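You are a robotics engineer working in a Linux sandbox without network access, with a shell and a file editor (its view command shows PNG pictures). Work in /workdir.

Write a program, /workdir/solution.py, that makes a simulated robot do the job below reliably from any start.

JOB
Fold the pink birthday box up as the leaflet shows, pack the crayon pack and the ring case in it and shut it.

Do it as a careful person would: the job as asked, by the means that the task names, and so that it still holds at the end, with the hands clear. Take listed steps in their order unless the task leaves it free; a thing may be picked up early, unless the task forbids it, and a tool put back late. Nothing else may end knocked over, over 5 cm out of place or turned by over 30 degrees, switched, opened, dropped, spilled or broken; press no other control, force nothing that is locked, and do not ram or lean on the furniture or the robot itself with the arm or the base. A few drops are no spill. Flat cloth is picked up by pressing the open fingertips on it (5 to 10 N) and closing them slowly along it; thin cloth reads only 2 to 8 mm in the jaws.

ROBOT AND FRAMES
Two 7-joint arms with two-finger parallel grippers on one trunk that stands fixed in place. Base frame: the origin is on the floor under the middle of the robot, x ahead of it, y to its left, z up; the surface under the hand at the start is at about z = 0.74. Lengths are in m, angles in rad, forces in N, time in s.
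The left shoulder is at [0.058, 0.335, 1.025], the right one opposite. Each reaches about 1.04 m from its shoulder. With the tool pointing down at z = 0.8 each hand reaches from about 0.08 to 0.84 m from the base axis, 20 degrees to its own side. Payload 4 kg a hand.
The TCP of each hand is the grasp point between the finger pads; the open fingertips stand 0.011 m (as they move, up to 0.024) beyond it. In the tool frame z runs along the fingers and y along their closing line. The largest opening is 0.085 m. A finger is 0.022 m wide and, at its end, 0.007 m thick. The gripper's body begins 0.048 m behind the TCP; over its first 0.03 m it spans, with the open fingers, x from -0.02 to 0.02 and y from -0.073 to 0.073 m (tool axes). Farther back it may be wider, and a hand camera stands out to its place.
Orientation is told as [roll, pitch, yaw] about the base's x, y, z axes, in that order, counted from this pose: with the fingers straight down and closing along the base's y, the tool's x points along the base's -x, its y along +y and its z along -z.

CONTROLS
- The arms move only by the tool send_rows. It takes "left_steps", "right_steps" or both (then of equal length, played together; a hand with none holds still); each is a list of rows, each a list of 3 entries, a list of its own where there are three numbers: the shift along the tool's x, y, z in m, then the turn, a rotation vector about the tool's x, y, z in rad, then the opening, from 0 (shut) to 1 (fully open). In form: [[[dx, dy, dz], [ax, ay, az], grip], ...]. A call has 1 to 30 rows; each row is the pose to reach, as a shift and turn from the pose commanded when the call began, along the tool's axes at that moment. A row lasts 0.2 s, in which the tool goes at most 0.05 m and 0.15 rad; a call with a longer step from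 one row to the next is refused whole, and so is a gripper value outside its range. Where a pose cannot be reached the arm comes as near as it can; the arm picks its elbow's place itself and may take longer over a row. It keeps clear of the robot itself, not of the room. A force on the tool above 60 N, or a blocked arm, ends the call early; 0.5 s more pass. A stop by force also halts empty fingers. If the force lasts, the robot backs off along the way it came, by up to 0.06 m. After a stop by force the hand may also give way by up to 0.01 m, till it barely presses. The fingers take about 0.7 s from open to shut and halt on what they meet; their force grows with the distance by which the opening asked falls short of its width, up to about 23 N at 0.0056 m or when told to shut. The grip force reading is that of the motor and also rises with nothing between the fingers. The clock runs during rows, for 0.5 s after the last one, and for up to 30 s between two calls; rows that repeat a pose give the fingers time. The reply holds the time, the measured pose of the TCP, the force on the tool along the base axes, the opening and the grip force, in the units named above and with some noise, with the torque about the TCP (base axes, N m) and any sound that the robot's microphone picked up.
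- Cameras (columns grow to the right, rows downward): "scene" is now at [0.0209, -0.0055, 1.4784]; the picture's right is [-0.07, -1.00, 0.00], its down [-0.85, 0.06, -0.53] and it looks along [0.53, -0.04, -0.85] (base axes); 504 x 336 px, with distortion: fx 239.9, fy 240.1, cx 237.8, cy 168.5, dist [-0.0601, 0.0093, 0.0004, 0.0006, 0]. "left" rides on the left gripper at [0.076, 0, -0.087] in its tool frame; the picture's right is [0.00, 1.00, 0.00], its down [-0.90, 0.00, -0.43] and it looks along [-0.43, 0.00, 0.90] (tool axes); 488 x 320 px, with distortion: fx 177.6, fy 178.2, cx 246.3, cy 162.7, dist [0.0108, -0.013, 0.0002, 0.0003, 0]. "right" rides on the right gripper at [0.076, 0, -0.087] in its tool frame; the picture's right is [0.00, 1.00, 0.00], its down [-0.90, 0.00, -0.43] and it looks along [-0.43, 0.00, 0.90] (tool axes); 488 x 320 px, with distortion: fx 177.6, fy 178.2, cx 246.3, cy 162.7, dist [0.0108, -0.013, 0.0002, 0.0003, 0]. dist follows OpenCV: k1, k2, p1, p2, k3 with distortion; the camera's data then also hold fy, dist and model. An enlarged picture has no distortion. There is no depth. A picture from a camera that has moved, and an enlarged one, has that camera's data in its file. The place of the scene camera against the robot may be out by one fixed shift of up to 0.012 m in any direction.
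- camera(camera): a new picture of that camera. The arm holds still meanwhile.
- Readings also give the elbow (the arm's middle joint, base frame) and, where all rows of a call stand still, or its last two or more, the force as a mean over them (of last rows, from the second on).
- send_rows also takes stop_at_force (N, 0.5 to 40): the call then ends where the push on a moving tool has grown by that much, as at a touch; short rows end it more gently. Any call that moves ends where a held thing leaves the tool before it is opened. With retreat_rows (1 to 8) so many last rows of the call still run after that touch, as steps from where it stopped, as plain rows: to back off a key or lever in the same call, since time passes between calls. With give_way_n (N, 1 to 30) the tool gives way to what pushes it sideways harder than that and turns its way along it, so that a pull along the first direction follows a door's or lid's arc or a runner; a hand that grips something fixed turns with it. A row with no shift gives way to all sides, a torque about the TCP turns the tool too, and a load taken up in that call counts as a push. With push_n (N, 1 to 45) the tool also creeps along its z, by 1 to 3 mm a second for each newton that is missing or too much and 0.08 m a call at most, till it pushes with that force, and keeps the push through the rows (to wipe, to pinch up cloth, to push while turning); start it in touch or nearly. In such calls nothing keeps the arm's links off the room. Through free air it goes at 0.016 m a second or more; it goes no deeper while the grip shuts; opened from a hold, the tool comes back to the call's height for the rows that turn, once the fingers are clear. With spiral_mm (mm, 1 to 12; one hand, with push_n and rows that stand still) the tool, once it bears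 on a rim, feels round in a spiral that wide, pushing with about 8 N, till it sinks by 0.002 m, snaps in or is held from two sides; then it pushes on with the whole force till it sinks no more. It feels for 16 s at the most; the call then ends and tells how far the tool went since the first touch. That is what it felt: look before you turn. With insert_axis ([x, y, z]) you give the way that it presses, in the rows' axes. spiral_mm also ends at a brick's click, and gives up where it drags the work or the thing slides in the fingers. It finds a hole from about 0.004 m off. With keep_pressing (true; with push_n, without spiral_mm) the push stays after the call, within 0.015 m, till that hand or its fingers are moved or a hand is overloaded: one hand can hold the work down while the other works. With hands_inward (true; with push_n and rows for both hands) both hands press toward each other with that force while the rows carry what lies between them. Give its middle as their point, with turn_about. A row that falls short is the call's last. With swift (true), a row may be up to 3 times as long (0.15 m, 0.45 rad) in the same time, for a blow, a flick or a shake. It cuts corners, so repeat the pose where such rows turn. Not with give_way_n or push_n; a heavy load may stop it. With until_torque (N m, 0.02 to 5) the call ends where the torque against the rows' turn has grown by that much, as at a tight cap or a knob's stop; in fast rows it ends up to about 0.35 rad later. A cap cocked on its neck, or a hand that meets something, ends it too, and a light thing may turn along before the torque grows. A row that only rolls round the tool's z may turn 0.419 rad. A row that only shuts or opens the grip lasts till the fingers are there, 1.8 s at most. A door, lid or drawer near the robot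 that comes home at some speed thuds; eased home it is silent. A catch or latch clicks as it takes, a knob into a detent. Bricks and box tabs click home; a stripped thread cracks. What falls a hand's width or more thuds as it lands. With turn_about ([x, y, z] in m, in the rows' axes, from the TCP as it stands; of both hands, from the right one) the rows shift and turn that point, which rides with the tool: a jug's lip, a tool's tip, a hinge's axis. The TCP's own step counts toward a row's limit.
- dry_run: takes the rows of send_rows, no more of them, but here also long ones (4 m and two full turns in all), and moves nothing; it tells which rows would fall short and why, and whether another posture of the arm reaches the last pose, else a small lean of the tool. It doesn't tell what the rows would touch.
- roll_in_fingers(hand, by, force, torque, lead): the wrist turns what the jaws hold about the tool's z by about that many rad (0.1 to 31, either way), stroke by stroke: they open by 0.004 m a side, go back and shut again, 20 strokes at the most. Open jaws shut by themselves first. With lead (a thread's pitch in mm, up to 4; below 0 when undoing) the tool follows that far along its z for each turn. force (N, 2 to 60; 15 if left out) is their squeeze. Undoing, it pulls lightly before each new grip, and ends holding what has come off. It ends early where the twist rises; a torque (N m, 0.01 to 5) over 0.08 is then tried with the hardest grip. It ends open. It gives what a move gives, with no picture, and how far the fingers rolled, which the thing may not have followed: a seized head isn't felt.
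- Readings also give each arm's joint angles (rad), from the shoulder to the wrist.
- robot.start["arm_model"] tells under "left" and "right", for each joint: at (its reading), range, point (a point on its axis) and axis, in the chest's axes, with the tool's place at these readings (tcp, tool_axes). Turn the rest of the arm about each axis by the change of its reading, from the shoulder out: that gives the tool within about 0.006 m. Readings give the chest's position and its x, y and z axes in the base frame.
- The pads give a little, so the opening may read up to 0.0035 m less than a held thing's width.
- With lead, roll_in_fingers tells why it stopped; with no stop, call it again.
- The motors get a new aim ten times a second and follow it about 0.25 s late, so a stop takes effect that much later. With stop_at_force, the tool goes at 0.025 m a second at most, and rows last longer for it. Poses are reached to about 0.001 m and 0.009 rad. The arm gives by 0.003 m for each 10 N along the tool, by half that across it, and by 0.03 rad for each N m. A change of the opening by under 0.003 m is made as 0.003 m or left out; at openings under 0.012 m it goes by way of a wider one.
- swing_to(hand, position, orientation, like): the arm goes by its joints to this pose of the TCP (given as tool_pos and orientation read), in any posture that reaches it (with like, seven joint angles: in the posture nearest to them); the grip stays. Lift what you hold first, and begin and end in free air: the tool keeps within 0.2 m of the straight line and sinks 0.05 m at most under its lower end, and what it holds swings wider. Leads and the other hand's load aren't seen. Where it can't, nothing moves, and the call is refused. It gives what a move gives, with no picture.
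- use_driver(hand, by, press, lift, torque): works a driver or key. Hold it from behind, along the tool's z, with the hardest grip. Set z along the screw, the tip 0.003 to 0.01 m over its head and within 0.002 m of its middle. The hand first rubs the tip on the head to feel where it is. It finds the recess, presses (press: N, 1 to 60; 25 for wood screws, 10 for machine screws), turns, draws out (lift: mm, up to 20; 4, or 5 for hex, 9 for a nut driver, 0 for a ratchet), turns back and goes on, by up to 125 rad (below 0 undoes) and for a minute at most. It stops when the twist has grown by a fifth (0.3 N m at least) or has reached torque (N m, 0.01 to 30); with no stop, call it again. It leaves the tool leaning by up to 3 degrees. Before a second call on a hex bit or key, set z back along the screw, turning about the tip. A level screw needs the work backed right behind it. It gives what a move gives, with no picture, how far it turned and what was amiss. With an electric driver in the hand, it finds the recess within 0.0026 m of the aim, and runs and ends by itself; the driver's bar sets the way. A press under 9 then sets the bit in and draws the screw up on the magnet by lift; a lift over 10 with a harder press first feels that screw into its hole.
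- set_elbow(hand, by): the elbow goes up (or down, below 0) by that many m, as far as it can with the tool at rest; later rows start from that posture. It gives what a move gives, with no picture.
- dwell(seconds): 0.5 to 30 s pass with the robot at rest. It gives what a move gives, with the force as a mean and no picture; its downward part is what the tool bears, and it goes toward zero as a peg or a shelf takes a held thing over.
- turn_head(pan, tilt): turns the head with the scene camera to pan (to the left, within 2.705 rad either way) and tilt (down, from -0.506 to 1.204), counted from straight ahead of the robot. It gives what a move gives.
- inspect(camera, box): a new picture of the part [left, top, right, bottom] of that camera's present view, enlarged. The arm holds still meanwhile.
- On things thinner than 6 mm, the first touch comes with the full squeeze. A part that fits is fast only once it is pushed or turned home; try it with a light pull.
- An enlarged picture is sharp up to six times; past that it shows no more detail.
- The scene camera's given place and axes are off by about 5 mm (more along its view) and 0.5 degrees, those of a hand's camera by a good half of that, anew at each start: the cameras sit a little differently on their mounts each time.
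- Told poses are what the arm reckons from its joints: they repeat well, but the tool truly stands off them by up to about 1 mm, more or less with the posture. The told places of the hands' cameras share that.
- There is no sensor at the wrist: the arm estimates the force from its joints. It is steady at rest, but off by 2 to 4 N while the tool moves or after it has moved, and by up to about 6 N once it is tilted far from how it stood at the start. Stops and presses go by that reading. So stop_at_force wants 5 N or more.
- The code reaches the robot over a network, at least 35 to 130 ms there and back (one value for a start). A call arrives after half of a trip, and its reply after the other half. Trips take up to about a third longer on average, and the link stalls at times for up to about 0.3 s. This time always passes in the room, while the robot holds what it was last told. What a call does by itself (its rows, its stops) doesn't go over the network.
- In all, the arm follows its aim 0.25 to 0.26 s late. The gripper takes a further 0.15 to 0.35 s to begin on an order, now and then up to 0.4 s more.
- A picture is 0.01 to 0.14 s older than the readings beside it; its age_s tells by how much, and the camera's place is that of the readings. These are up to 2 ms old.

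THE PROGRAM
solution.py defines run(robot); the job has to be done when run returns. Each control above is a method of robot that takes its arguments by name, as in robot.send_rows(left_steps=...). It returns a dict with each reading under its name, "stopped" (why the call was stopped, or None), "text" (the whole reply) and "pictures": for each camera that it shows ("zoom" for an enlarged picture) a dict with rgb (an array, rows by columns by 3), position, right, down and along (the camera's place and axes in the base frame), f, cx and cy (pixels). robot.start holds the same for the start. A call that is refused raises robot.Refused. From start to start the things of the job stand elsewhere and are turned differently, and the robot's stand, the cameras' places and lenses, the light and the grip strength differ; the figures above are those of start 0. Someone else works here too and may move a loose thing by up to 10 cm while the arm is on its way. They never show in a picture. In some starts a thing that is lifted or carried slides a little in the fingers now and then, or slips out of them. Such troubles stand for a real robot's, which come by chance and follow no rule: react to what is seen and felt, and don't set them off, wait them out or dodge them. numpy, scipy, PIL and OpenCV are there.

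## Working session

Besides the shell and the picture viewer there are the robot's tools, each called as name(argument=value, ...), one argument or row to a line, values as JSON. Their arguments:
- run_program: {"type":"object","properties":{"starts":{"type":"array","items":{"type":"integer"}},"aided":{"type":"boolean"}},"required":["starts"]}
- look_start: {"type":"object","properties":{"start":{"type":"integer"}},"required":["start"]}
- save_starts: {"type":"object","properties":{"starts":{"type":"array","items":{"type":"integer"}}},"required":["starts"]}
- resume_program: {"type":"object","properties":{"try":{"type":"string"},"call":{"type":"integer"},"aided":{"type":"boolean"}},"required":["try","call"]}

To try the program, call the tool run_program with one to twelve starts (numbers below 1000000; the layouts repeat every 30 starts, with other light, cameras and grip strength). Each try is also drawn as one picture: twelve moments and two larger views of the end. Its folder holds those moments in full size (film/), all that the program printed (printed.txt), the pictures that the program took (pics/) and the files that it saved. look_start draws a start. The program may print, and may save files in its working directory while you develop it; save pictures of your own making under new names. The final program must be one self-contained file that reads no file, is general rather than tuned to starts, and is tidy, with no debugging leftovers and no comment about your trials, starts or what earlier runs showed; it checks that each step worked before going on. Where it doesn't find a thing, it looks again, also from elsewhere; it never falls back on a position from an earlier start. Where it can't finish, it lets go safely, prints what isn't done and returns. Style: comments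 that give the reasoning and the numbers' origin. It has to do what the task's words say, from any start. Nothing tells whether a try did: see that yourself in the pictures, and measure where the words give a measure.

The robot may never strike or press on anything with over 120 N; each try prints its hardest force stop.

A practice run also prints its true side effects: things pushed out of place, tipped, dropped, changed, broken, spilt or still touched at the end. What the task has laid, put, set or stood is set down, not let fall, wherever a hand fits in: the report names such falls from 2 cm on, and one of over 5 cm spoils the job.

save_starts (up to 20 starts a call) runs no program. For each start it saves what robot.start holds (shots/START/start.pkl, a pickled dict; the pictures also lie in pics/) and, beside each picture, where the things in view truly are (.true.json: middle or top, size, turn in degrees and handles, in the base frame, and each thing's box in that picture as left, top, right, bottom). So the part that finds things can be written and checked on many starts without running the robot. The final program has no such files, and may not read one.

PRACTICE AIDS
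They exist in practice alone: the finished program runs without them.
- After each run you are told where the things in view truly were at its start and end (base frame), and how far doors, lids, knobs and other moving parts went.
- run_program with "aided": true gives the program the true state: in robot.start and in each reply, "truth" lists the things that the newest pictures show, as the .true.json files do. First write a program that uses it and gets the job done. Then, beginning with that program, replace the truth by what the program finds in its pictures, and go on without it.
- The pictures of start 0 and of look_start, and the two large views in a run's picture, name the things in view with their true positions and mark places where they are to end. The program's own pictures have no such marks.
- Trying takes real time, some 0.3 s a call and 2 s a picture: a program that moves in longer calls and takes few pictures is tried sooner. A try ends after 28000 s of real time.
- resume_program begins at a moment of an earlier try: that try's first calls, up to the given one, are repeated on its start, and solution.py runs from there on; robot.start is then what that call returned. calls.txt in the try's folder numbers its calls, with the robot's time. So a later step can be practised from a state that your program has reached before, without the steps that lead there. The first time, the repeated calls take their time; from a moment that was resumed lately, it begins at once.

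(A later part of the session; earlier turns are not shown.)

```bash
cd /workdir && sed -n 1,330p src/p6_job.py
```

```text
# --------------------------------------------------------------------- the job

OVER = 70.0         # fingertips wait at this height, just over the walls, for a last look
PRESS = 12.0        # the arm gives nearly 2 N a mm, so this much overtravel holds with 20 N
BITE = 9.0          # overtravel against a cut edge: some 10 N, twice what the crease resists with
LIFT = (3, 8, 14, 20, 27, 35, 42)   # angles by which a flat panel is lifted, gently at first
FRONT_X = 6.0       # the right hand works here, in the gap between the front ears
ELASTIC = 8.0       # a crease bent by less than this springs back wholly

# The angle at which a raised panel is to stay, the least that will do, and the most that it is bent.
SIDE_BEND = (90, 80, 158)   # stops at 150, where the ears meet the floor
WING_BEND = (95, 88, 178)   # leaning in, the wings find their way between the sides
FLAP_BEND = (56, 45, 104)   # well short of square, so that its spring holds the lid shut

# How the front and the lid stand when they hold, and when they have sprung back from there.
LOCKED = {"front wall": 90, "wall top": 79, "inner wall": 101,
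          "left side": 89, "right side": 89, "left front ear": 90, "right front ear": 90}
CREASED = {"front wall": 46, "wall top": 10, "inner wall": 42}
ROLLED = {"front wall": 52, "wall top": 40, "inner wall": 70}
SHUT = {"back wall": 88, "lid": 92, "flap": 88, "right wing": 91}
SPRUNG_LID = {"back wall": 51, "lid": 46, "flap": 55}

# Where the things go, in the box frame, and the hand's yaws there. The pack lies across the
# floor's right half; the case is held front to back, so that no finger comes between them.
BERTHS = {"crayon pack": ((27, 4), (90, 270)), "ring case": ((-34, 3), (0, 180))}


def box_pose(hand, x, y, z, across=False, lean=(0, 0), opening=0.0, finger=None, low=False):
    """A pose in the box frame.

    The fingers close along X with the camera toward the lid or, if `across`, along Y with the
    camera on the hand's own side. The point given is the middle of the fingertips; with
    `finger`, the inner edge of the tip on that side; with `low`, z is that of the lowest corner.
    """
    pose = vec(x, y, z, 270 - 90 * SIGN[hand] * across, *lean, opening)
    axes = tool_axes(pose)
    if finger is not None:
        pose[:3] -= axes[:, 1] * np.sign(axes[:2, 1] @ finger) * opening / 2
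    if low:     # a fingertip is 22 wide and 7 thick
        pose[2] += 10 * abs(axes[2, 0]) + (opening / 2 + 7) * abs(axes[2, 1])
    return pose


def holding_pose(hand, x, y, z=2 * HALF_CARD, lean=20, back=0):
    """Shut fingers on the card, the wrist leaning out of the other hand's way."""
    return box_pose(hand, x, y, z, True, (SIGN[hand] * lean, back), low=True)


class Edge:
    """Poses of a hand at the free edge of a panel that hinges on the table."""

    def __init__(self, name, hand, where):
        _, self.out, outline = PANELS[name]
        self.hand = hand
        self.length = np.ptp(outline @ self.out)
        self.hinge = self.out * (outline[0] @ self.out) + np.abs(self.out[::-1]) * where

    def finger(self, away, z, angle=0):
        """The outer fingertip so far from the crease.

        A slight lean keeps the inner finger off the card; as the panel goes over, it closes up.
        """
        lean, opening = np.interp(angle, (80, 130), (3.5, 20)), np.interp(angle, (65, 100), (FULL, 30))
        return box_pose(self.hand, *self.hinge + self.out * away, z, bool(self.out[1]), self.out * lean, opening, self.out)

    def behind(self, angle):
        """The fingertip on the panel's outer face. It rises with the edge, which would jam if it slid."""
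        if angle >= 85:
            return self.finger(*(self.length - 11) * heading(angle) + HALF_CARD * vec(sin(angle), 1 - cos(angle)), angle)
        away = self.length * cos(angle) + HALF_CARD * sin(angle) - np.interp(angle, (25, 75), (7, 0))
        return self.finger(away, max(3, self.length * sin(angle) - 9.5), angle)

    def push(self, angle, end):
        """From beside a panel that stands at `angle`, under it and on to `end`."""
        angles = np.append(np.arange(max(18, angle - 15), end, 9), end)
        return [shifted(self.behind(angles[0]), *7 * self.out)] + [self.behind(each) for each in angles]


def near_finger(y, z, opening, lean=0):
    """The right hand astride the front wall, between the tabs, by its outer fingertip."""
    return box_pose("right", FRONT_X, y, z, True, (0, -lean), opening, (0, -1))


def far_finger(y, z, opening, lean=0):
    return box_pose("right", FRONT_X, y, z, True, (0, -lean), opening, (0, 1))


def waits(pose, seconds):
    return [pose] * int(5 * seconds)


class Job:
    def __init__(self, robot):
        self.arms = Arms(robot)
        self.eyes = Eyes(self.arms)
        self.table = self.workplace = None
        self.loose = list(SIZES)
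        self.is_rolled = False      # whether the inner wall has been bent right over
        self.is_flush = False       # whether the lid last went right down under the fingers
        # The share of a bend that a crease keeps differs from card to card. Too high a
        # first guess bends too little, which a second pass mends.
        self.kept = 0.8

    def steps(self):
        yield "finding the things", self.survey
        # The first side is raised where the blank lies, so it is the one nearer the robot.
        for hand in HANDS if self.eyes.state["yaw"] > -90 else HANDS[::-1]:
            yield f"raising the {hand} side", lambda: self.raise_panel(f"{hand} side", hand, 0, *SIDE_BEND)
        for hand in HANDS:
            yield f"folding the {hand} ears in", lambda: self.fold_ears(hand)
        yield "standing the sides upright", self.square_sides
        yield "raising and locking the front wall", self.fold_front
        for hand in HANDS:
            yield f"raising the {hand} wing", lambda: self.raise_panel(f"{hand} wing", hand, 193, *WING_BEND)
        yield "raising the lid's flap", lambda: self.raise_panel("flap", "right", 25, *FLAP_BEND)
        for name in SIZES:
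            yield f"packing the {name}", lambda: self.pack(name)
        yield "shutting the lid", self.shut_lid

    # ---- common means

    def angle(self, crease):
        return self.eyes.state[crease]

    def move(self, paths, **options):
        self.arms.move(paths, self.eyes.frame, **options)

    def approach(self, poses, over=OVER):
        """Bring the hands over these poses and check that nobody has moved the box meanwhile."""
        self.move({hand: [at_height(pose, max(over, CLEAR)), at_height(pose, over)] for hand, pose in poses.items()})
        self.eyes.confirm()

    def hold_and_reach(self, holder, hold, start, over=OVER):
        """One hand presses the box down at `hold`; the other comes down to `start`."""
        worker = OTHER[holder]
        self.approach({holder: hold, worker: start}, over)
        self.move({holder: [shifted(hold, z=10)], worker: [shifted(start, z=12)]}, step=20)
        self.move({holder: [shifted(hold, z=-PRESS)], worker: [start] * 2}, step=7)

    def repeat(self, act, is_done, tries=4):
        """Act until a look with the hands clear shows the step done."""
        reason = "it did not take"
        for _ in range(tries):
            if is_done():
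                return
            try:
                act()
            except Trouble as trouble:
                reason = str(trouble)
                print(f"Trying again: {reason}.")
            self.arms.withdraw()
        if not is_done():
            raise GiveUp(reason)

    def bend_for(self, rest, most):
        """How far to bend a crease for it to spring back to `rest`."""
        return min(rest / self.kept + ELASTIC, most)

    # ---- getting ready

    def survey(self):
        self.arms.call("turn_head", pan=0, tilt=HEAD_TILT)
        for hand in HANDS:
            self.arms.swing_to_rest(hand)
        self.eyes.calibrate()
        places = {name: self.eyes.find(name) for name in SIZES}
        things = panel_corners(self.eyes.state) + [thing_corners(*each) for each in places.items()]
        self.table = table_map(self.eyes.scene, self.eyes.state, map_of(things))
        self.workplace = choose_workplace(self.eyes.state, places, self.table)

    def is_at_workplace(self):
        return (np.abs(self.eyes.frame - self.workplace) < (20, 20, 5)).all()

    def make_room(self):
        """Have no loose thing in the way, and the box at its workplace once it has a wall to take it by."""
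        places, obstacles = {}, []

        def is_ready():
            for name in self.loose:
                place = self.eyes.spot(self.eyes.scene, name)
                places[name] = self.eyes.find(name) if place is None else place
            room = room_needed(self.eyes.state, self.workplace)
            obstacles[:] = [(name, cells_taken(room, places, name)) for name in places
                            if is_in_the_way(name, places[name], room)]
            return not obstacles and (self.is_at_workplace() or not self.handle())

        def clear():
            if not obstacles:
                return self.shift_box(self.workplace)
            name, taken = obstacles[0]
            _, grip, goal = parking(name, places[name], taken, self.table)
            if grip is None:
                raise GiveUp(f"there is no free place for the {name}")
            self.carry(name, places[name], grip, goal)

        self.repeat(clear, lambda: self.eyes.measure() or is_ready(), tries=7)

    def handle(self):
        """The hand and its pose astride a wall that stands, above the things in the box; or None."""
        if self.angle("back wall") > 15:    # here the hand's camera keeps clear of the raised lid
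            return "right", box_pose("right", 0, 3.4 - WALL_Y, 34, True, opening=36)
        hand = min(HANDS, key=lambda hand: abs(self.angle(f"{hand} side") - 90))
        s, angle = SIGN[hand], self.angle(f"{hand} side")
        if angle < 60:
            return None
        return hand, box_pose(hand, s * (SIDE_X + 33 * cos(angle)), 0, 34, lean=(s * (90 - angle), 0), opening=36)

    def shift_box(self, goal):
        """Pinch a wall and slide the box to another pose."""
        (hand, astride), start = self.handle(), self.eyes.frame
        pinch = opened(astride, 0)
        self.approach({hand: astride})
        self.move({hand: [astride] + waits(pinch, 1)}, step=12)
        if not 1.2 < self.arms.width(hand) < 12:
            raise Trouble("the fingers did not close on the box's wall")
        self.arms.move({hand: [in_base(pinch, start + (goal - start) * t) for t in np.linspace(0, 1, 8)]}, step=12, turn=4)
        self.eyes.state = posed(self.eyes.state, goal)
        self.move({hand: waits(astride, 1)})

    def carry(self, name, place, grip, goal):
        """Take a thing, carry it just high enough and set it down with the hand at `goal`."""
        hand, yaw, lean = grip
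        length, width, _, _ = SIZES[name]
        start = grip_pose(name, place, yaw, lean)
        self.arms.move({hand: [at_height(start, CLEAR), at_height(start, OVER)]})
        place = self.eyes.refind(name, place, hand)
        start = grip_pose(name, place, nearest(place[2], yaw, 90 if length == width else 180), lean)
        self.arms.move({hand: [at_height(start, OVER)]}, step=15)
        self.lower(hand, start)
        # Asking for 6 less than the width gives the full squeeze.
        start, goal = opened(start, width - 6), opened(goal, width - 6)
        self.arms.move({hand: waits(start, 1)})
        if not -4 < self.arms.width(hand) - width < 2:      # the pads give; a wall caught too would add 3
            raise Trouble(f"the fingers did not close on the {name}")
        height = start[2] + (RIM + 12 if max(self.angle(f"{side} side") for side in HANDS) > 20 else 20)
        try:
            self.arms.move({hand: [at_height(start, height), at_height(goal, height)]}, step=20, carrying=True)
            if not self.arms.is_holding(hand):
                raise Trouble(f"the {name} slipped out of the fingers")
            self.lower(hand, shifted(goal, z=-1))
        except Trouble:
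            if self.arms.is_holding(hand):
                self.arms.move({hand: [at_height(self.arms.pose[hand], height), at_height(start, height)]}, step=20)
                self.lower(hand, shifted(start, z=-1))
            raise
        self.arms.move({hand: waits(opened(self.arms.pose[hand], width + 7), 0.8)})

    def lower(self, hand, pose):
        """Down till a touch; a thing that has slid in the fingers touches a little early."""
        self.arms.move({hand: [pose]}, step=5, carrying=True, exact=False, stop_at_force=12)
        if self.arms.pose[hand][2] > pose[2] + 12:
            raise Trouble("something was in the hand's way")

    # ---- folding

    def raise_panel(self, name, hand, where, rest, least, most):
        """Fold a flat panel up at `where` along its crease, so that it stays at about `rest`."""
        bends = []

        def is_up():
            self.eyes.measure(*carried_by([name]))
            if bends and 0.4 < self.angle(name) / (bends[-1] - ELASTIC) < 0.9 and bends[-1] < 145:
                self.kept = self.angle(name) / (bends[-1] - ELASTIC)
            return self.angle(name) >= least or (bends and bends[-1] >= most and self.angle(name) > least - 15)

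        def act():
            self.make_room()
            end = max([self.bend_for(rest, most)] + [min(bend + 8, most) for bend in bends])
            hold = holding_pose(OTHER[hand], -35 * SIGN[hand], FLAP_Y - 75 if name == "flap" else where)
            self.bend_panel(name, hand, where, end, hold, BITE + len(bends))
            bends.append(end)

        self.repeat(act, is_up)

    def bend_panel(self, name, hand, where, end, hold, bite):
        """While the other hand holds, lift a panel's edge, get behind it and push it over to `end`."""
        edge = Edge(name, hand, where)
        length = edge.length
        is_flat = self.angle(name) < 12
        push = edge.push(self.angle(name), end)
        # The fingertip is set on the table itself, to be sure that it is below the card's top.
        self.hold_and_reach(OTHER[hand], hold, edge.finger(length + 7, -1.2) if is_flat else push[0])
        if is_flat:
            # Pushed against the cut edge, the pad lifts it by friction; the crease then keeps a gap.
            # The card creeps away under the push, so the lift follows at once.
            self.move({hand: [edge.finger(length - bite, -1.2)] * 2
                       + [edge.finger(*(length - bite) * heading(a)) for a in (*LIFT, LIFT[-1])]}, step=8)
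            self.move({hand: [edge.finger(*(length + 2) * heading(30)), edge.finger(*(length + 7) * heading(15))]}, step=12)
        self.move({hand: push + waits(push[-1], 3)}, step=10)
        back = [edge.behind(a) for a in np.arange(end - 15, self.kept * end - 25, -15)]
        self.move({hand: back + [shifted(back[-1], *7 * edge.out, 30)]}, step=20)

    def fold_ears(self, hand):
        ears = {f"{hand} front ear": -1, f"{hand} back ear": 1}
        bends = []

        def left_out():
            return [name for name in ears if self.angle(name) < (68 if bends and bends[-1] >= 165 else 80)]

        def are_in():
            self.eyes.measure(f"{hand} side", *ears)
            return not left_out()

        def act():
            self.make_room()
            end = max([self.bend_for(90, 165)] + [min(bend + 10, 165) for bend in bends])
            hold = holding_pose(OTHER[hand], -35 * SIGN[hand], 0)
            sweeps = [self.ear_sweep(hand, ears[name], self.angle(name), end) for name in left_out()]
            self.approach({OTHER[hand]: hold, hand: sweeps[0][0]})
            self.move({OTHER[hand]: [shifted(hold, z=10)]}, step=20)
            self.move({OTHER[hand]: [shifted(hold, z=-PRESS)]}, step=7)
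            for sweep in sweeps:
                self.move({hand: [at_height(sweep[0], OVER), sweep[0]]}, step=25)
                self.move({hand: sweep + [at_height(sweep[-1], OVER)]}, step=13)
            bends.append(end)

        self.repeat(act, are_in)

    def ear_sweep(self, hand, toward, angle, end):
        """Shut fingers go round the ear's upright crease, low down, where they tilt the side least."""
        s = SIGN[hand]

        def behind(a, gap=0):
            along, out = vec(-s * sin(a), toward * cos(a)), vec(s * cos(a), toward * sin(a))
            # The fingers' half width: 11 by 7 at the tips, 7.5 by 13 higher up.
            half = max(np.abs(out) @ (7, 11), np.abs(out) @ (13, 7.5))
            return box_pose(hand, *vec(s * (SIDE_X + 1), toward * EAR_Y) + 38 * along + (HALF_CARD + half + gap) * out, 17)

        first = max(0, angle - 15)
        return ([behind(first, 12 if first else 35)] + [behind(a) for a in np.arange(first, end, 12)]
```

```bash
cd /workdir && sed -n 330,650p src/p6_job.py
```

```text
        return ([behind(first, 12 if first else 35)] + [behind(a) for a in np.arange(first, end, 12)]
                + waits(behind(end), 2.5) + [behind(a) for a in np.arange(end - 20, self.kept * end - 30, -15)])

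    def square_sides(self):
        """Folding the ears pushes the sides out a little; both hands press them back at once."""
        def outside(hand, x):
            return box_pose(hand, SIGN[hand] * x, 0, 38, True, (SIGN[hand] * 4, 0))

        def are_upright():
            self.eyes.measure(*(f"{hand} side" for hand in HANDS))
            return min(self.angle(f"{hand} side") for hand in HANDS) > (72 if pressed else 86)

        def act():
            self.make_room()
            self.approach({hand: outside(hand, 125) for hand in HANDS})
            self.move({hand: [outside(hand, 125)] for hand in HANDS}, step=15)
            self.move({hand: waits(outside(hand, SIDE_X + 11.5), 1.2) + [outside(hand, 110)] for hand in HANDS}, step=8)
            pressed.append(True)

        pressed = []
        self.repeat(act, are_upright)

    def fold_front(self):
        def is_locked():
            if not self.is_rolled:
                self.eyes.measure("front wall", "inner wall", outcomes=({}, CREASED))
                return False
            # Unlocked, the wall springs back. It is seen edge on, so the tabs' click counts too.
            self.eyes.measure("front wall", outcomes=(LOCKED, ROLLED))
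            stands = self.angle("front wall") > (65 if self.arms.clicks > clicks else 80)
            self.eyes.state.update(LOCKED if stands else ROLLED)
            return stands

        def act():
            self.make_room()
            if self.angle("front wall") > 25:
                self.lock_front()
            else:
                self.raise_front()

        clicks = self.arms.clicks
        self.repeat(act, is_locked, tries=8)

    def raise_front(self):
        """Pinch the inner wall, draw the front wall up by it and crease both so that they stay up."""
        def work(*poses, step=10):
            self.move({"right": poses}, step=step)

        def pressed(lean):
            """The pinch drives the inner wall's crease down on the table, and leans about it."""
            return near_finger(-122.5 + 13 * sin(lean), HALF_CARD + 13 * cos(lean) - PRESS, 0, -lean)

        edge, hold = Edge("inner wall", "right", FRONT_X), holding_pose("left", 0, 44, back=12)
        roll = sum(map(self.angle, ROLL))
        if roll < 12:
            lift = [edge.finger(INNER_WALL + 7, -1.2)] + waits(edge.finger(INNER_WALL - BITE, -1.2), 0.4)
            lift += [near_finger(*inner_wall_point(0, a, INNER_WALL - BITE, HALF_CARD, 0.5), FULL, 3.5) for a in LIFT]
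        else:
            lift = edge.push(roll, 50)
        self.hold_and_reach("left", hold, lift[0])
        work(*lift, *(near_finger(y, z, FULL, 3.5) for y, z in ((-147, 35), (-137, 37), (-126, 36))), step=8)
        work(*(near_finger(-126, 26, opening) for opening in np.linspace(FULL, 8, 14)), *waits(near_finger(-122.5, 26, 0), 1))
        if not 1.5 < self.arms.width("right") < 6:
            raise Trouble("the fingers did not close on the inner wall")
        # Of the two creases at the wall top, the weaker takes nearly all the roll. Were that the
        # outer one, the inner wall would jam on the floor; so the inner one is worked first.
        work(pressed(0), step=4)
        aside = holding_pose("left", -130, 60, CLEAR)
        self.move({"left": [at_height(hold, 90), aside]}, step=25)
        self.move({"right": waits(pressed(38), 3)}, turn=3)
        self.move({"right": [pressed(0)]}, turn=5)
        self.move({"left": [at_height(hold, 90), shifted(hold, z=10)]}, step=25)
        self.move({"left": [shifted(hold, z=-PRESS)]}, step=7)
        work(*(near_finger(*inner_wall_point(a, 90 - a, 13 + a / 13), 0) for a in range(0, 91, 10)), *waits(near_finger(-63, 79, 0), 3))
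        # The fingers open and the outer one tips the inner wall in over the ears.
        work(*waits(near_finger(-63, 79, 12), 0.6),
             *(near_finger(*inner_wall_point(90, 5, 24, HALF_CARD), opening) for opening in (20, 28, 36, 44)))
        rolls = [near_finger(*inner_wall_point(90, roll, 30, HALF_CARD), 44) for roll in range(20, 121, 10)]
        work(*rolls, *waits(rolls[-1], 3), step=6)
        work(*(near_finger(*inner_wall_point(*angles, 30, HALF_CARD), 44)
               for angles in ((90, 90), (80, 70), (60, 60), (40, 50), (30, 40))), near_finger(-135, CLEAR, 44), step=15)

    def lock_front(self):
        """Roll the inner wall over the ears, squeeze it to the front wall and press its tabs home."""
        def work(*poses, step=10):
            self.move({"right": poses}, step=step)

        def back_of_far(wall, roll, along, lean):
            return far_finger(*inner_wall_point(wall, roll, along, HALF_CARD) - 7 * heading(lean), 36, lean)

        hold = holding_pose("left", 0, 44, back=12)
        rolls = ((90, 32, 15), (105, 32, 12), (120, 31, 8), (135, 28, 4), (150, 22, 0), (165, 16, 0))
        if self.is_rolled:
            # The inner wall lies over the ears already; the outer finger sets the front wall up.
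            self.hold_and_reach("left", hold, near_finger(-109, 32, 70, 3.5))
            work(*(near_finger(*inner_wall_point(wall, 0, -WALL_TOP, HALF_CARD) - (0, 9), 70, 3.5) for wall in range(50, 91, 10)),
                 near_finger(-68, 49, 70, 20), near_finger(-68, 49, 34, 20), step=6)
            rolls = rolls[2:]
        else:
            # The inner finger rolls it over, while the lean keeps the outer one outside the front wall.
            self.hold_and_reach("left", hold, far_finger(-137, 70, 36), 120)
            work(*(back_of_far(*each) for each in ((50, 65, 26, 4), (70, 70, 26, 12), (85, 80, 26, 20), (90, 90, 30, 20))),
                 step=6)
        for roll, opening, lean in rolls:
            work(*waits(far_finger(*inner_wall_point(90, roll, 26, HALF_CARD, 0.5), opening, lean), 0.6))
            if self.arms.lag("right") > 12:     # twice what the creases push it back by
                raise Trouble("the inner wall caught on the ears")
            if self.arms.width("right") > 42:
                self.is_rolled = False
                raise Trouble("the fingers met the inner wall's edge")
        clicks, top = self.arms.clicks, holding_pose("left", -60, -62, RIM, 30)
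        # The walls with the ears between them are 9.7 thick. The fingers only just close on
        # that, for a squeeze would keep the inner wall from sliding down into its slots.
        for opening in (9.2, 7.5, 10.2):
            for _ in range(5):      # the creases give way slowly
                work(*waits(far_finger(-63.1 + opening / 2, 26.6, opening), 1.6))
                if self.arms.width("right") < 13:
                    break
            else:
                break
            self.is_rolled = True
            if self.arms.pose["left"][2] < RIM:
                self.move({"left": [at_height(hold, 25), at_height(hold, 90), shifted(top, z=30)]}, step=20)
            self.move({"left": [shifted(top, z=12)]})
            for deeper in (2, 8, 13, 18):   # some 13, 24, 34 and 44 N
                if self.arms.clicks == clicks:
                    self.move({"left": waits(shifted(top, z=-deeper), 0.6)}, step=4)
            self.move({"left": [shifted(top, z=20)]}, step=8)
            if self.arms.clicks > clicks:
                break
            work(*waits(far_finger(-55.6, 26.6, 15), 1))
        work(*waits(far_finger(-43, 26.6, 40), 1))

    # ---- packing

    def pack(self, name):
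        """Set a thing in its berth. One that slips on the way may land on or against a wall, and is freed first."""
        berth, yaws = BERTHS[name]
        place, deeds = None, []

        def is_in():
            nonlocal place
            self.eyes.measure()
            place = self.eyes.find(name, may_lean=bool(deeds))
            # What fell in is taken up again and set down, if the fingers can get at it.
            return overhangs(name, place, self.eyes.frame).max() < 0 and (deeds[-1:] == ["set"] or len(deeds) > 7)

        def act():
            frame = self.eyes.frame
            is_inside = (np.abs(in_frame(place, frame)) < (SIDE_X, WALL_Y)).all()
            leans = place[3] == LEANING
            goal = vec(*frame[:2] + planar(frame[2]) @ berth, frame[2], 2 * HALF_CARD)
            if leans and not is_inside:
                deeds.append("back off")
                away = frame[:2] - place[:2]
                self.shift_box(frame + (*45 * away / np.linalg.norm(away), 0))
            elif leans and deeds[-1] != "push":
                deeds.append("push")
                self.push_off_wall(name, place)
            elif is_inside and (leans or overhangs(name, place, frame).max() > -9):     # no room for a finger
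                deeds.append("drag")
                self.drag(name, place, berth)
            elif plan := packing(name, place, goal, yaws, self.table):
                deeds.append("take")
                self.carry(name, place, *plan)
                deeds.append("set")
            elif self.is_at_workplace():
                raise GiveUp(f"the {name} is out of reach")
            else:
                self.make_room()

        self.repeat(act, is_in, tries=10)
        self.loose.remove(name)

    def drag(self, name, place, berth):
        """Slide a thing that lies in the box to its berth under the fingertips, while the other hand holds the box."""
        flat = self.eyes.spot(self.eyes.scene, name)
        spot = in_frame(place if flat is None else flat, self.eyes.frame)
        hand = "left" if spot[0] < 0 else "right"
        top = box_pose(hand, *spot, 2 * HALF_CARD + SIZES[name][2] - 4, True)   # 4 deep presses with some 9 N
        self.hold_and_reach(OTHER[hand], holding_pose(OTHER[hand], -SIGN[hand] * SIDE_X, -20, RIM, 30), at_height(top, 66), 90)
        self.move({hand: [top]}, step=5, exact=False, stop_at_force=15)
        self.move({hand: [shifted(at_height(top, self.arms.pose[hand][2]), *(berth - spot))]}, step=3)

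    def push_off_wall(self, name, place):
        """Sweep a thing off a wall's rim into the box; then wedge a finger down between the two."""
        out = np.round(heading(90 * overhangs(name, place, self.eyes.frame).argmax()))
        on_wall = np.where(out, out * (SIDE_X, EAR_Y), np.clip(in_frame(place, self.eyes.frame), (-55, -35), (55, 35)))
        hand = "left" if on_wall[0] < 0 else "right"

        def astride(outside, z):
            return box_pose(hand, *on_wall + outside * out, z, bool(out[1]), opening=14)

        self.approach({hand: astride(40, 0)}, 90)
        self.move({hand: [astride(outside, RIM + 3) for outside in (40, -10, 0)]}, step=8)
        self.move({hand: [astride(0, 14)]}, step=5, exact=False, stop_at_force=12)

    # ---- shutting

    def shut_lid(self):
        def lid_angle():
            return self.angle("back wall") + self.angle("lid")

        def is_shut():
            self.eyes.measure("back wall", "lid", outcomes=({}, SPRUNG_LID, SHUT))
            # The walls hide a shut lid's outline, and it reads up to 10 degrees short.
            return self.is_flush and self.angle("back wall") > 80 and lid_angle() > 166

        def act():
            if lid_angle() > 155:   # only a flap that is tucked in holds the lid this low
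                return self.press_lid()
            self.make_room()
            self.raise_lid()
            self.tuck_flap()
            self.press_lid()

        self.repeat(act, is_shut)

    def raise_lid(self):
        """Bring the back wall upright and the lid most of the way over, wings between the sides."""
        def behind(point, lean, x, aside=15):
            """The narrow side of the shut fingers against this point."""
            return box_pose("right", x, *point + 11 * heading(-lean), lean=(aside, lean))

        corner = holding_pose("left", -70, -65, RIM, 30)
        is_flat = self.angle("back wall") < 15
        start = box_pose("right", 45, 104, 25, True) if is_flat else behind(vec(248, 32), 18, 0)
        self.approach({"left": corner, "right": start}, CLEAR + 40 * is_flat)
        self.move({"left": [shifted(corner, z=12)], "right": [shifted(start, z=35)]}, step=20)
        self.move({"left": [shifted(corner, z=-8)], "right": [start]}, step=9)
        if is_flat:
            # An ear that was nudged out stays over the back wall and jams it; a tap sends it back.
            tap = [start, shifted(start, y=-33), start, shifted(start, z=45)]
            self.move({"right": tap + [shifted(pose, x=-90) for pose in tap[::-1]] + [shifted(tap[-1], x=-90)]}, step=15)
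            self.lift_lid()
            self.move({"right": [behind(vec(190, 160), 0, 40), behind(vec(254, 140), 10, 0), behind(vec(249, 38), 18, 0)]})
        if self.angle("lid") < 15:
            # The push moves down toward the crease, so that the wall rises before the lid turns:
            # else the wings would jam on the back ears. It keeps in line with the holding hand.
            path = [behind(lid_point(wall, lid, LID + HALF_CARD) - 30 * heading(90 - lean), lean, 0)
                    for wall, lid, lean in ((30, 3, 20), (43, 5, 22))]
            pushes = ((55, 7, 94, 25, -15), (64, 10, 75, 25, -30), (73, 10, 50, 25, -50), (83, 10, 35, 25, -50),
                      (90, 15, 32, 25, -50), (90, 30, 32, 22, -50), (90, 45, 32, 18, -50))
        else:   # a lid that was bent before would give way, so the wall itself is pushed
            path = [behind(vec(150, 15), 25, -30)]
            pushes = [(wall, 0, -6, 25, -50) for wall in range(20, 91, 10)] + [(90, 40, 15, 20, -50)]
        path += [behind(lid_point(wall, lid, along), lean, x, 15 if wall < 80 else 8)
                 for wall, lid, along, lean, x in (*pushes, (90, 60, 32, 15, -50))]
        self.move({"right": path}, step=7, turn=4, stop_at_force=20)    # it takes some 6 N unless it jams

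    def lift_lid(self):
        """Lifted by a wing, the back wall keeps a bend that lets the fingers in under the lid."""
        def on_wing(wall, opening, above=20, lid=None):
            lid = np.interp(wall, (0, 63), (bent, 0)) if lid is None else lid
            return box_pose("right", WING_X, *lid_point(wall, lid, 75, -above), lean=(0, 15 - wall - lid), opening=opening)

        bent = max(self.angle("lid"), 0)
        self.move({"right": [at_height(on_wing(0, 36, 80), CLEAR + bent), on_wing(0, 36, 80), on_wing(0, 36, 55)]})
        self.move({"right": [on_wing(0, 36)] + waits(on_wing(0, 0), 1)}, step=9)
        if not 1.2 < self.arms.width("right") < 6:
            raise Trouble("the fingers did not close on the wing")
        self.move({"right": [on_wing(a, 0) for a in range(3, 64, 6)] + waits(on_wing(63, 0), 2)}, step=15)
        self.move({"right": [on_wing(a, 0, lid=0) for a in (56, 48, 40, 34)] + waits(on_wing(34, 36, lid=0), 0.8)
                   + [on_wing(34, 36, 70, 0)]}, step=15)

    def tuck_flap(self):
        """The right hand holds box and lid at the lid's crease; the left one guides the flap in."""
        def on_crease(lid, along=8, deeper=0):
            """The flat of the fingertips on the lid; leaning them turns it."""
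            return shifted(box_pose("right", -50, *lid_point(90, lid, along), lean=(0, 90 - lid)), z=-deeper)

        def guide(y, z):
            return box_pose("left", -30, y - 11, z)

        def behind_flap(angle):
            y, z = lid_point(90, 62, LID, 0) + FLAP * heading(152 + angle)
            return guide(y - HALF_CARD, max(z - 10, RIM + 4))

        self.move({"right": [on_crease(62, 20, -1), on_crease(62)]}, step=5)
        self.move({"right": [on_crease(62, deeper=12)]}, step=4)
        first = self.angle("flap")
        self.move({"left": [holding_pose("left", -70, -65, RIM + 8, 30), box_pose("left", -75, -120, 80, True, (-20, 0)),
                            shifted(behind_flap(first), y=-20)]}, step=15)
        self.move({"left": [behind_flap(a) for a in np.linspace(first, 101, 7)]}, step=4)
        # The flap's edge slides down the guide and in behind the inner wall, whose face is at -58.
        self.move({"right": [on_crease(lid, deeper=15) for lid in (66, 70, 74, 78)], "left": [guide(-56, RIM + 4)]},
                  step=3, turn=1)
        self.move({"left": [guide(-80, RIM + 8), guide(-80, CLEAR)]}, step=15)

    def press_lid(self):
        """Press the lid's front down flush; friction on the flap keeps it where it is left."""
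        top = holding_pose("left", -15, -32, RIM - 2.5, 15, -15)
        self.move({"left": [at_height(top, CLEAR), shifted(top, z=30)]}, step=15)
        self.move({"left": [top]}, step=3)
        # The back wall settles outward when the right hand lets go, so the left one stays till then.
        self.arms.move({"right": [shifted(self.arms.pose["right"], z=30)]}, step=3)
        self.move({"left": waits(top, 2)})
        self.is_flush = self.arms.lag("left") < 4.5
        self.move({"left": [shifted(top, z=20)]}, step=5)


def run(robot):
    job = Job(robot)
    steps = job.steps()
    for what, step in steps:
        try:
            step()
        except (GiveUp, Trouble) as failure:
            print(f"Not done: {', '.join([what] + [later for later, _ in steps])}. Reason: {failure}.")
            try:
                job.arms.withdraw()
            except (GiveUp, Trouble) as trouble:
                print(f"The hands could not be drawn back: {trouble}.")
            return
    print("The box is folded, packed and shut.")
```

```bash
cd /workdir && cat src/p3_arms.py src/p4_eyes.py src/p5_plan.py
```

```text
# ------------------------------------------------------------------------ arms

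# A pose is seven numbers: the middle of the fingertips (x, y, height over the table), the
# hand's yaw, how far its wrist leans toward x and toward y, and the opening.
# At yaw 180 the hand's camera is on the side of +x.
YAW, LEAN, OPENING = 3, slice(4, 6), 6
BASE = vec(0, 0, 0)
FULL = 85.0                         # largest opening
DOWN = np.diag([-1.0, 1.0, -1.0])   # the tool's axes at orientation zero
CLEAR = 110.0                       # fingertips at this height pass over the open box
ARM_POSTURE = [-0.87, 0.43, -1.0, 2.01, 0.46, 0.93, -0.37]    # at rest: elbow up and out, last joint mid-range


def finger_length(opening):
    """How far the fingertips stand beyond the TCP: 11 when open, 24 when shut, on an arc."""
    return np.sqrt(57.5 ** 2 - (opening / 2 - 5.6) ** 2) - 33


def tool_axes(pose):
    return rotation(-pose[5], pose[4], 0) @ rotation(0, 0, pose[YAW]) @ DOWN


def tool_point(pose):
    return pose[:3] + (0, 0, TABLE) - tool_axes(pose)[:, 2] * finger_length(pose[OPENING])


def in_base(pose, frame):
    turn = planar(frame[2])
    return vec(*(frame[:2] + turn @ pose[:2]), pose[2], pose[YAW] + frame[2], *(turn @ pose[LEAN]), pose[OPENING])


def shifted(pose, x=0.0, y=0.0, z=0.0):
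    return pose + (x, y, z, 0, 0, 0, 0)


def at_height(pose, z):
    return shifted(pose, z=z - pose[2])


def opened(pose, opening):
    return vec(*pose[:OPENING], opening)


def rest_pose(hand):
    """Beside the work and out of the scene camera's way."""
    return vec(400, -SIGN[hand] * 370, 150, 180, 0, 0, 0)


def within_reach(hand, pose):
    """The wrist is 310 behind the TCP; the elbow lets it be 265 to 715 from the shoulder.

    The last joint's range gives the range of yaws. Both are taken with a margin,
    and the hand keeps off the side where the other one rests.
    """
    wrist = tool_point(pose) - 310 * tool_axes(pose)[:, 2]
    span = np.linalg.norm(wrist - (58, -SIGN[hand] * 335, 1025))
    return 295 < span < 690 and 20 < pose[YAW] < 270 and SIGN[hand] * pose[1] < 170


def rows_between(start, poses, step, turn):
    """Poses along the path, at most `step` mm and `turn` degrees apart."""
    rows = []
    for pose in poses:
        change = pose - start
        way = max(np.linalg.norm(change[:3]), 1.05 * np.linalg.norm(tool_point(pose) - tool_point(start)))
        count = int(np.ceil(max(1, way / step, np.linalg.norm(change[3:6]) / turn, abs(change[OPENING]) / 20)))
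        rows += [start + change * (i + 1) / count for i in range(count)]
        start = pose
    return rows


class Arms:
    """Moves the hands along paths of poses and keeps the pose last commanded."""

    def __init__(self, robot):
        self.robot = robot
        self.reading = robot.start
        self.clicks = 0
        self.pose = {hand: vec(0, 0, 0, 0, 0, 0, min(self.width(hand), FULL)) for hand in HANDS}
        self.pose = {hand: self.measured(hand) for hand in HANDS}

    def call(self, control, **arguments):
        try:
            reply = getattr(self.robot, control)(**arguments)
        except self.robot.Refused as refusal:
            raise Trouble(f"{control} was refused: {refusal}") from None
        self.reading = {**self.reading, **reply}
        self.clicks += str(reply.get("heard")).count("click")
        return reply

    def width(self, hand):
        return 1000 * self.reading[f"{hand}_width"]

    def is_holding(self, hand):
        return self.width(hand) > self.pose[hand][OPENING] + 2

    def measured(self, hand):
        """The pose as read, with the opening as commanded."""
        last = self.pose[hand]
        axes = Rotation.from_euler("xyz", self.reading[f"{hand}_orientation"]).as_matrix() @ DOWN
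        tips = 1000 * np.array(self.reading[f"{hand}_tool_pos"]) + axes[:, 2] * finger_length(last[OPENING])
        lean = -np.degrees(axes[:2, 2] / np.sinc(np.arccos(min(-axes[2, 2], 1)) / np.pi))
        turned = rotation(lean[1], -lean[0], 0) @ axes @ DOWN
        yaw = nearest(np.degrees(np.arctan2(turned[1, 0], turned[0, 0])), last[YAW])
        return vec(*tips - (0, 0, TABLE), yaw, *lean, last[OPENING])

    def lag(self, hand):
        """How far the fingertips are held off their commanded place."""
        return np.linalg.norm((self.measured(hand) - self.pose[hand])[:3])

    def swing_to_rest(self, hand):
        pose = opened(rest_pose(hand), self.pose[hand][OPENING])
        self.call("swing_to", hand=hand, position=(tool_point(pose) / 1000).tolist(), like=ARM_POSTURE,
                  orientation=Rotation.from_matrix(tool_axes(pose) @ DOWN).as_euler("xyz").tolist())
        self.pose[hand] = pose

    def steps(self, hand, rows):
        point, axes = tool_point(self.pose[hand]), tool_axes(self.pose[hand])
        return [[(axes.T @ (tool_point(row) - point) / 1000).tolist(),
                 Rotation.from_matrix(axes.T @ tool_axes(row)).as_rotvec().tolist(),
                 float(np.clip(row[OPENING] / FULL, 0, 1))] for row in rows]

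    def move(self, paths, frame=BASE, step=35.0, turn=7.5, carrying=False, exact=True, **options):
        """Play the hands' paths together; a row of at most `step` mm lasts 0.2 s.

        Unless `exact`, the move just ends where it is stopped or runs out of reach.
        """
        rows = {hand: rows_between(self.pose[hand], [in_base(pose, frame) for pose in path], step, turn)
                for hand, path in paths.items()}
        for _ in range(20):
            count = max(map(len, rows.values()))
            if not count:
                return
            rows = {hand: path + path[-1:] * (count - len(path)) for hand, path in rows.items()}
            reply = self.call("send_rows", **options,
                              **{f"{hand}_steps": self.steps(hand, path[:30]) for hand, path in rows.items()})
            short = any("approached" in key for key in reply)
            if not reply["stopped"] and not short:
                self.pose.update({hand: path[:30][-1] for hand, path in rows.items()})
                rows = {hand: path[30:] for hand, path in rows.items()}
                continue
            # After a stop or a row that fell short, both hands go on from where they stand.
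            rows = {hand: rows.get(hand, [self.pose[hand]] * count) for hand in HANDS}
            self.pose = {hand: self.measured(hand) for hand in HANDS}
            is_lost = "held thing" in (reply["stopped"] or "")
            if not exact and not is_lost:
                return
            if carrying or not is_lost:
                raise Trouble(reply["stopped"] or "a pose was out of reach")
            # Card that slides off a finger reads as a lost load, and is no reason to end a fold.
            done = int(re.search(r"row (\d+)", reply["stopped"]).group(1)) - 1
            lead = {}
            for hand, path in rows.items():
                self.pose[hand][OPENING] = path[done][OPENING]
                self.pose[hand] = self.measured(hand)
                lead[hand] = rows_between(self.pose[hand], [path[done]], 8, turn)
            count = max(map(len, lead.values()))
            rows = {hand: lead[hand] + lead[hand][-1:] * (count - len(lead[hand])) + path[done + 1:]
                    for hand, path in rows.items()}
        raise Trouble("the arms were stopped again and again")

    def withdraw(self):
        """Let go, rise straight up and go to rest."""
        holding = {hand: [opened(pose, min(self.width(hand) + 20, FULL))] * 4
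                   for hand, pose in self.pose.items() if self.is_holding(hand)}
        if holding:
            self.move(holding)
        self.move({hand: [at_height(pose, max(pose[2], CLEAR))] for hand, pose in self.pose.items()}, exact=False)
        if min(pose[2] for pose in self.pose.values()) < CLEAR - 30:
            raise GiveUp("a hand cannot rise")
        self.move({hand: [rest_pose(hand)] for hand in HANDS}, step=45, exact=False)
        # Left to itself an elbow wanders from move to move, till it hides the table or a joint runs out.
        for hand in HANDS:
            if np.abs(np.subtract(self.reading[f"{hand}_joint angles"], ARM_POSTURE)[:4]).max() > 0.3:
                self.swing_to_rest(hand)
# ------------------------------------------------------------------------ eyes

HEAD_TILT = 1.03        # rad; centres the scene camera on the near half of the table
LEANING = RIM / 3       # a thing that leans on a wall has its middle about this much higher


class Eyes:
    """Keeps the state of the box and of the cameras' mounts up to date from pictures."""

    def __init__(self, arms):
        self.arms = arms
        self.state = {"x": 500.0, "y": 0.0, "yaw": -90.0, **dict.fromkeys(CREASES, 0.0)}
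        self.tints = {}
        self.scene = None

    @property
    def frame(self):
        return vec(self.state["x"], self.state["y"], self.state["yaw"])

    def view(self, camera):
        picture = self.arms.call("camera", camera=camera)["pictures"][camera]
        view = View(picture, camera, self.tints.get(camera))
        self.tints[camera] = view.tint
        return view

    def look(self):
        """The scene with the hands at rest."""
        self.scene = self.view("scene")
        return self.scene

    def close_up(self, points):
        """An enlarged view of these points and what lies round them."""
        pixels = self.scene.project(points, self.state)
        middle = (pixels.min(axis=0) + pixels.max(axis=0)) / 2
        half = np.maximum(np.ptp(pixels, axis=0) / 2 + 8, 30)
        box = np.clip([middle - half, middle + half], 0, self.scene.pink.shape[::-1])
        picture = self.arms.call("inspect", camera="scene", box=box.ravel().tolist())["pictures"]["zoom"]
        return View(picture, "scene", self.scene.tint)

    def survey(self, hand, x, y, yaws):
        """Views from a hand, held high over a spot or as near to it as it reaches."""
        x, y = np.clip(x, 350, 560), SIGN[hand] * min(SIGN[hand] * y, 45)
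        views = []
        for yaw in yaws:
            self.arms.move({hand: [vec(x, y, 180, yaw, 0, 0, 0)]}, step=45, exact=False)
            self.arms.call("dwell", seconds=0.5)    # a picture is a little older than its camera's place
            views.append(self.view(hand))
        self.arms.withdraw()
        return views

    def views(self):
        """The scene camera's view and, for as long as more are asked for, views from elsewhere."""
        yield self.look()
        for hand in HANDS:
            yield from self.survey(hand, 480, -SIGN[hand] * 170, (250, 70))
        for pan in (0.6, -0.6):
            self.arms.call("turn_head", pan=pan, tilt=HEAD_TILT)
            view = self.look()
            self.arms.call("turn_head", pan=0, tilt=HEAD_TILT)
            ahead = self.look()
            yield from (view, ahead)

    def find_box(self, outcomes=({},)):
        # The flat blank may point any way; a shut box looks the same from behind, but turns little.
        yaws = range(-270, 90, 4) if self.state["back wall"] < 15 else self.state["yaw"] + np.arange(-44, 45, 4)
        for view in self.views():
            guesses = [locate_box(view, {**self.state, **outcome}, yaws) for outcome in outcomes]
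            state, (share,) = max((fit_box([view], guess, POSE_SPREADS, (12, 8, 5, 3, 3)) for guess in guesses),
                                  key=lambda fit: fit[1])
            if share > 0.3:
                self.state = state
                return
        raise GiveUp("the box is nowhere to be seen")

    def calibrate(self):
        """Find the flat blank, and with it the errors of the cameras' mounts."""
        for _ in range(3):
            self.find_box()
            before = self.frame
            # The blank's length lies along the pictures' width, as far as the wrists turn.
            middle, yaw = before[:2] + 55 * heading(before[2] + 90), np.clip(before[2] + 180, 25, 85)
            views = [view for hand in HANDS for view in self.survey(hand, *middle, (yaw + 180, yaw))]
            self.find_box()
            if np.abs(self.frame - before).max() < 3:
                state = calibrate(views + [self.close_up(np.vstack(panel_corners(self.state)))], self.state)
                if state:
                    self.state = state
                    return
        raise GiveUp("the cameras do not agree on where the blank lies")

    def measure(self, *creases, outcomes=({},)):
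        """Update the box's pose and these creases; seek the box anew if it is not where it was."""
        def fit():
            extremes = [{**self.state, **dict.fromkeys(creases, angle)} for angle in (0, 90)] + [self.state]
            view = self.close_up(np.vstack([np.vstack(panel_corners(state)) for state in extremes]))
            return fit_creases(view, self.state, creases, outcomes)

        self.look()
        state, share = fit()
        if share < 0.5:     # a true fit shows 0.65 or more of its borders, a false one under 0.3
            self.find_box(outcomes)
            state, share = fit()
        self.state = state

    def confirm(self):
        """With the hands over the box: they can only hide pink, so new pink shows that it was moved."""
        if new_pink(self.scene, self.view("scene"), self.state) > 300:
            raise Trouble("the box is not where it was")

    def spot(self, view, name, may_lean=False):
        """The place of a thing in this view, or None."""
        found, card = find_thing(view, name, self.state), panel_corners(self.state)
        if found and map_of(card)[cell_at(found[0])]:
            found = find_thing(view, name, self.state, 2 * HALF_CARD)
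        if not found:
            return None
        # An outline fits to under 2 when the thing lies flat, and to about 5 when it leans.
        place, misfit = found
        if (may_lean and gap_to(map_of(card[:1]), name, place) < 26     # the room that an open finger needs
                and (misfit > 3.5 or overhangs(name, place, self.frame).max() > 0)):
            place, misfit = find_thing(view, name, self.state, LEANING) or (None, np.inf)
            return place if misfit < 6.5 else None
        return place if misfit < 3.5 else None

    def find(self, name, may_lean=False):
        for view in self.views():
            place = self.spot(view, name, may_lean)
            if place is not None:
                return place
        raise GiveUp(f"the {name} is nowhere to be seen")

    def refind(self, name, place, hand):
        """With the hand over a thing: its exact place, which must be near the known one."""
        for look in (lambda: self.view(hand), lambda: self.close_up(thing_corners(name, place))):
            found = self.spot(look(), name)
            if found is not None and np.linalg.norm(found[:2] - place[:2]) < 25:
                return found
        raise Trouble(f"the {name} is not where it was")
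# -------------------------------------------------------------------- planning

# The box is worked on with its lid pointing 28 degrees to the robot's right. There both
# hands reach every panel, and the right hand gets behind the raised lid.
WORK_YAW = -118.0
WORK_SPOTS = [(x, y) for x in (400, 420, 440) for y in (10, -15, 35, 60)]


def room_needed(state, goal):
    """The cells that the box sweeps on its way to `goal`, and that folding takes there."""
    start = vec(state["x"], state["y"], state["yaw"])
    way = [panel_corners(posed(state, start + (goal - start) * t)) for t in np.linspace(0, 1, 8)]
    swept = [np.vstack(pair) for one, following in zip(way, way[1:]) for pair in zip(one, following)]
    flat = panel_corners(posed(dict.fromkeys(CREASES, 0.0), goal))
    # A finger that goes under a panel's edge comes down outside it.
    fingers = np.array([(-148, 0), (148, 0), (-135, 193), (135, 193), (0, 298), (0, -188)])
    return map_of(swept + flat + [goal[:2] + fingers @ planar(goal[2]).T, start[:2] + fingers[:2] @ planar(start[2]).T])


def gap_to(cells, name, place):
    return distance_to(cells)[map_of([thing_corners(name, place)])].min(initial=np.inf)


def is_in_the_way(name, place, room):
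    return gap_to(room, name, place) < 14


def overhangs(name, place, frame):
    """How far a thing reaches into the room that the lid's wings and flap need: right, back, left, front."""
    corners = in_frame(thing_corners(name, place), frame)
    return np.append(corners.max(axis=0), -corners.min(axis=0)) - (75, 66, 75, 54)


def grip_pose(name, place, yaw, lean):
    """The pads hold the lower part of the thing; a lean about their axis keeps them flat on it."""
    _, width, height, _ = SIZES[name]
    opening = width + 14 if place[3] else FULL - 3      # on the card, walls are near
    return vec(*place[:2], place[3] + height / 3, yaw % 360, *lean * heading(yaw), opening)


def grips(name, place, table):
    """Cost, hand, yaw and lean of the grips that take a thing across its width, the plainest first."""
    length, width, _, _ = SIZES[name]
    off_table = distance_to(table)
    found = []
    for hand in HANDS:
        for yaw in place[2] + np.arange(0, 360, 90 if length == width else 180):
            for lean in (0, 12, -12, 24, -24):
                pose = grip_pose(name, place, yaw, lean)
                if within_reach(hand, pose):
                    # The camera stands out 100 from the fingers; what is not table may be in its way.
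                    risk = off_table[cell_at(place[:2] - 100 * heading(yaw))]
                    cost = 3 * abs(lean) + risk + 0.1 * abs(pose[YAW] - 160) + 0.1 * SIGN[hand] * place[1]
                    found.append((cost, hand, pose[YAW], lean))
    return sorted(found)


def packing(name, place, berth, yaws, table):
    """The grip and the hand's goal for setting a thing at `berth`, the hand at one of `yaws` from it; or None."""
    options = []
    for cost, hand, yaw, lean in grips(name, place, table):
        for goal in (grip_pose(name, berth, berth[2] + each, lean) for each in yaws):
            if within_reach(hand, goal):
                # In the box the fingers have room only as they stand at the berth.
                is_awkward = np.linalg.norm(place[:2] - berth[:2]) < 30 and abs(goal[YAW] - yaw) > 45
                options.append(((is_awkward, cost, abs(goal[YAW] - 180 + 30 * SIGN[hand])), (hand, yaw, lean), goal))
    return min(options, key=lambda option: option[0])[1:] if options else None


def parking(name, place, taken, table):
    """Cost, grip and the hand's goal for setting a thing aside: near by, well on the table, not far back."""
    options = [(np.inf, None, None)]
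    choices = grips(name, place, table)
    for turn in (0, 30, -30, 60, -60, 90, -90):
        footprint = map_of([thing_corners(name, vec(*MAP_SPOTS[15, 15], place[2] + turn, 0))])[:31, :31]
        gap, inset = (cv2.erode(distance_to(cells), footprint.astype(np.uint8)) for cells in (taken, ~table))
        free = (gap > 22) & (inset > 8)
        costs = (0.3 * np.linalg.norm(MAP_SPOTS - place[:2], axis=2) + 2 * np.maximum(40 - inset, 0)
                 + np.maximum(MAP_SPOTS[..., 0] - 600, 0) + 0.3 * abs(turn))[free]
        order = np.argsort(costs)[:3000:5]
        for effort, hand, yaw, lean in choices:
            for cost, spot in zip(effort + costs[order], MAP_SPOTS[free][order]):
                if cost > options[-1][0]:
                    break
                goal, upright = (grip_pose(name, vec(*spot, 0, 0), yaw + turn, each) for each in (lean, 0))
                if within_reach(hand, goal) and within_reach(hand, upright):
                    options.append((cost, (hand, yaw, lean), goal))
                    break
    return options[-1]


def cells_taken(room, places, but):
    return room | map_of([thing_corners(name, place) for name, place in places.items() if name != but])


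def choose_workplace(state, places, table):
    """The pose for the box that has most table under it and needs fewest things moved."""
    off_table = distance_to(table) > 8
    costs = {}
    for spot in WORK_SPOTS:
        goal = vec(*spot, WORK_YAW)
        corners = dict(zip(PANELS, panel_corners(posed(state, goal))))
        # Stiff creases carry the front panels over the table's edge; the rest is pressed on.
        cost = np.linalg.norm(goal[:2] - WORK_SPOTS[0]) + sum(
            (map_of([corners[name]]) & off_table).sum() * (0.03 if "front" in name or name in ROLL else 2)
            for name in PANELS)
        room = room_needed(state, goal)
        for name, place in places.items():
            if is_in_the_way(name, place, room):
                cost += 20 + min(parking(name, place, cells_taken(room, places, name), table)[0], 1000) / 2
        costs[spot] = cost
    return vec(*min(costs, key=costs.get), WORK_YAW)
```

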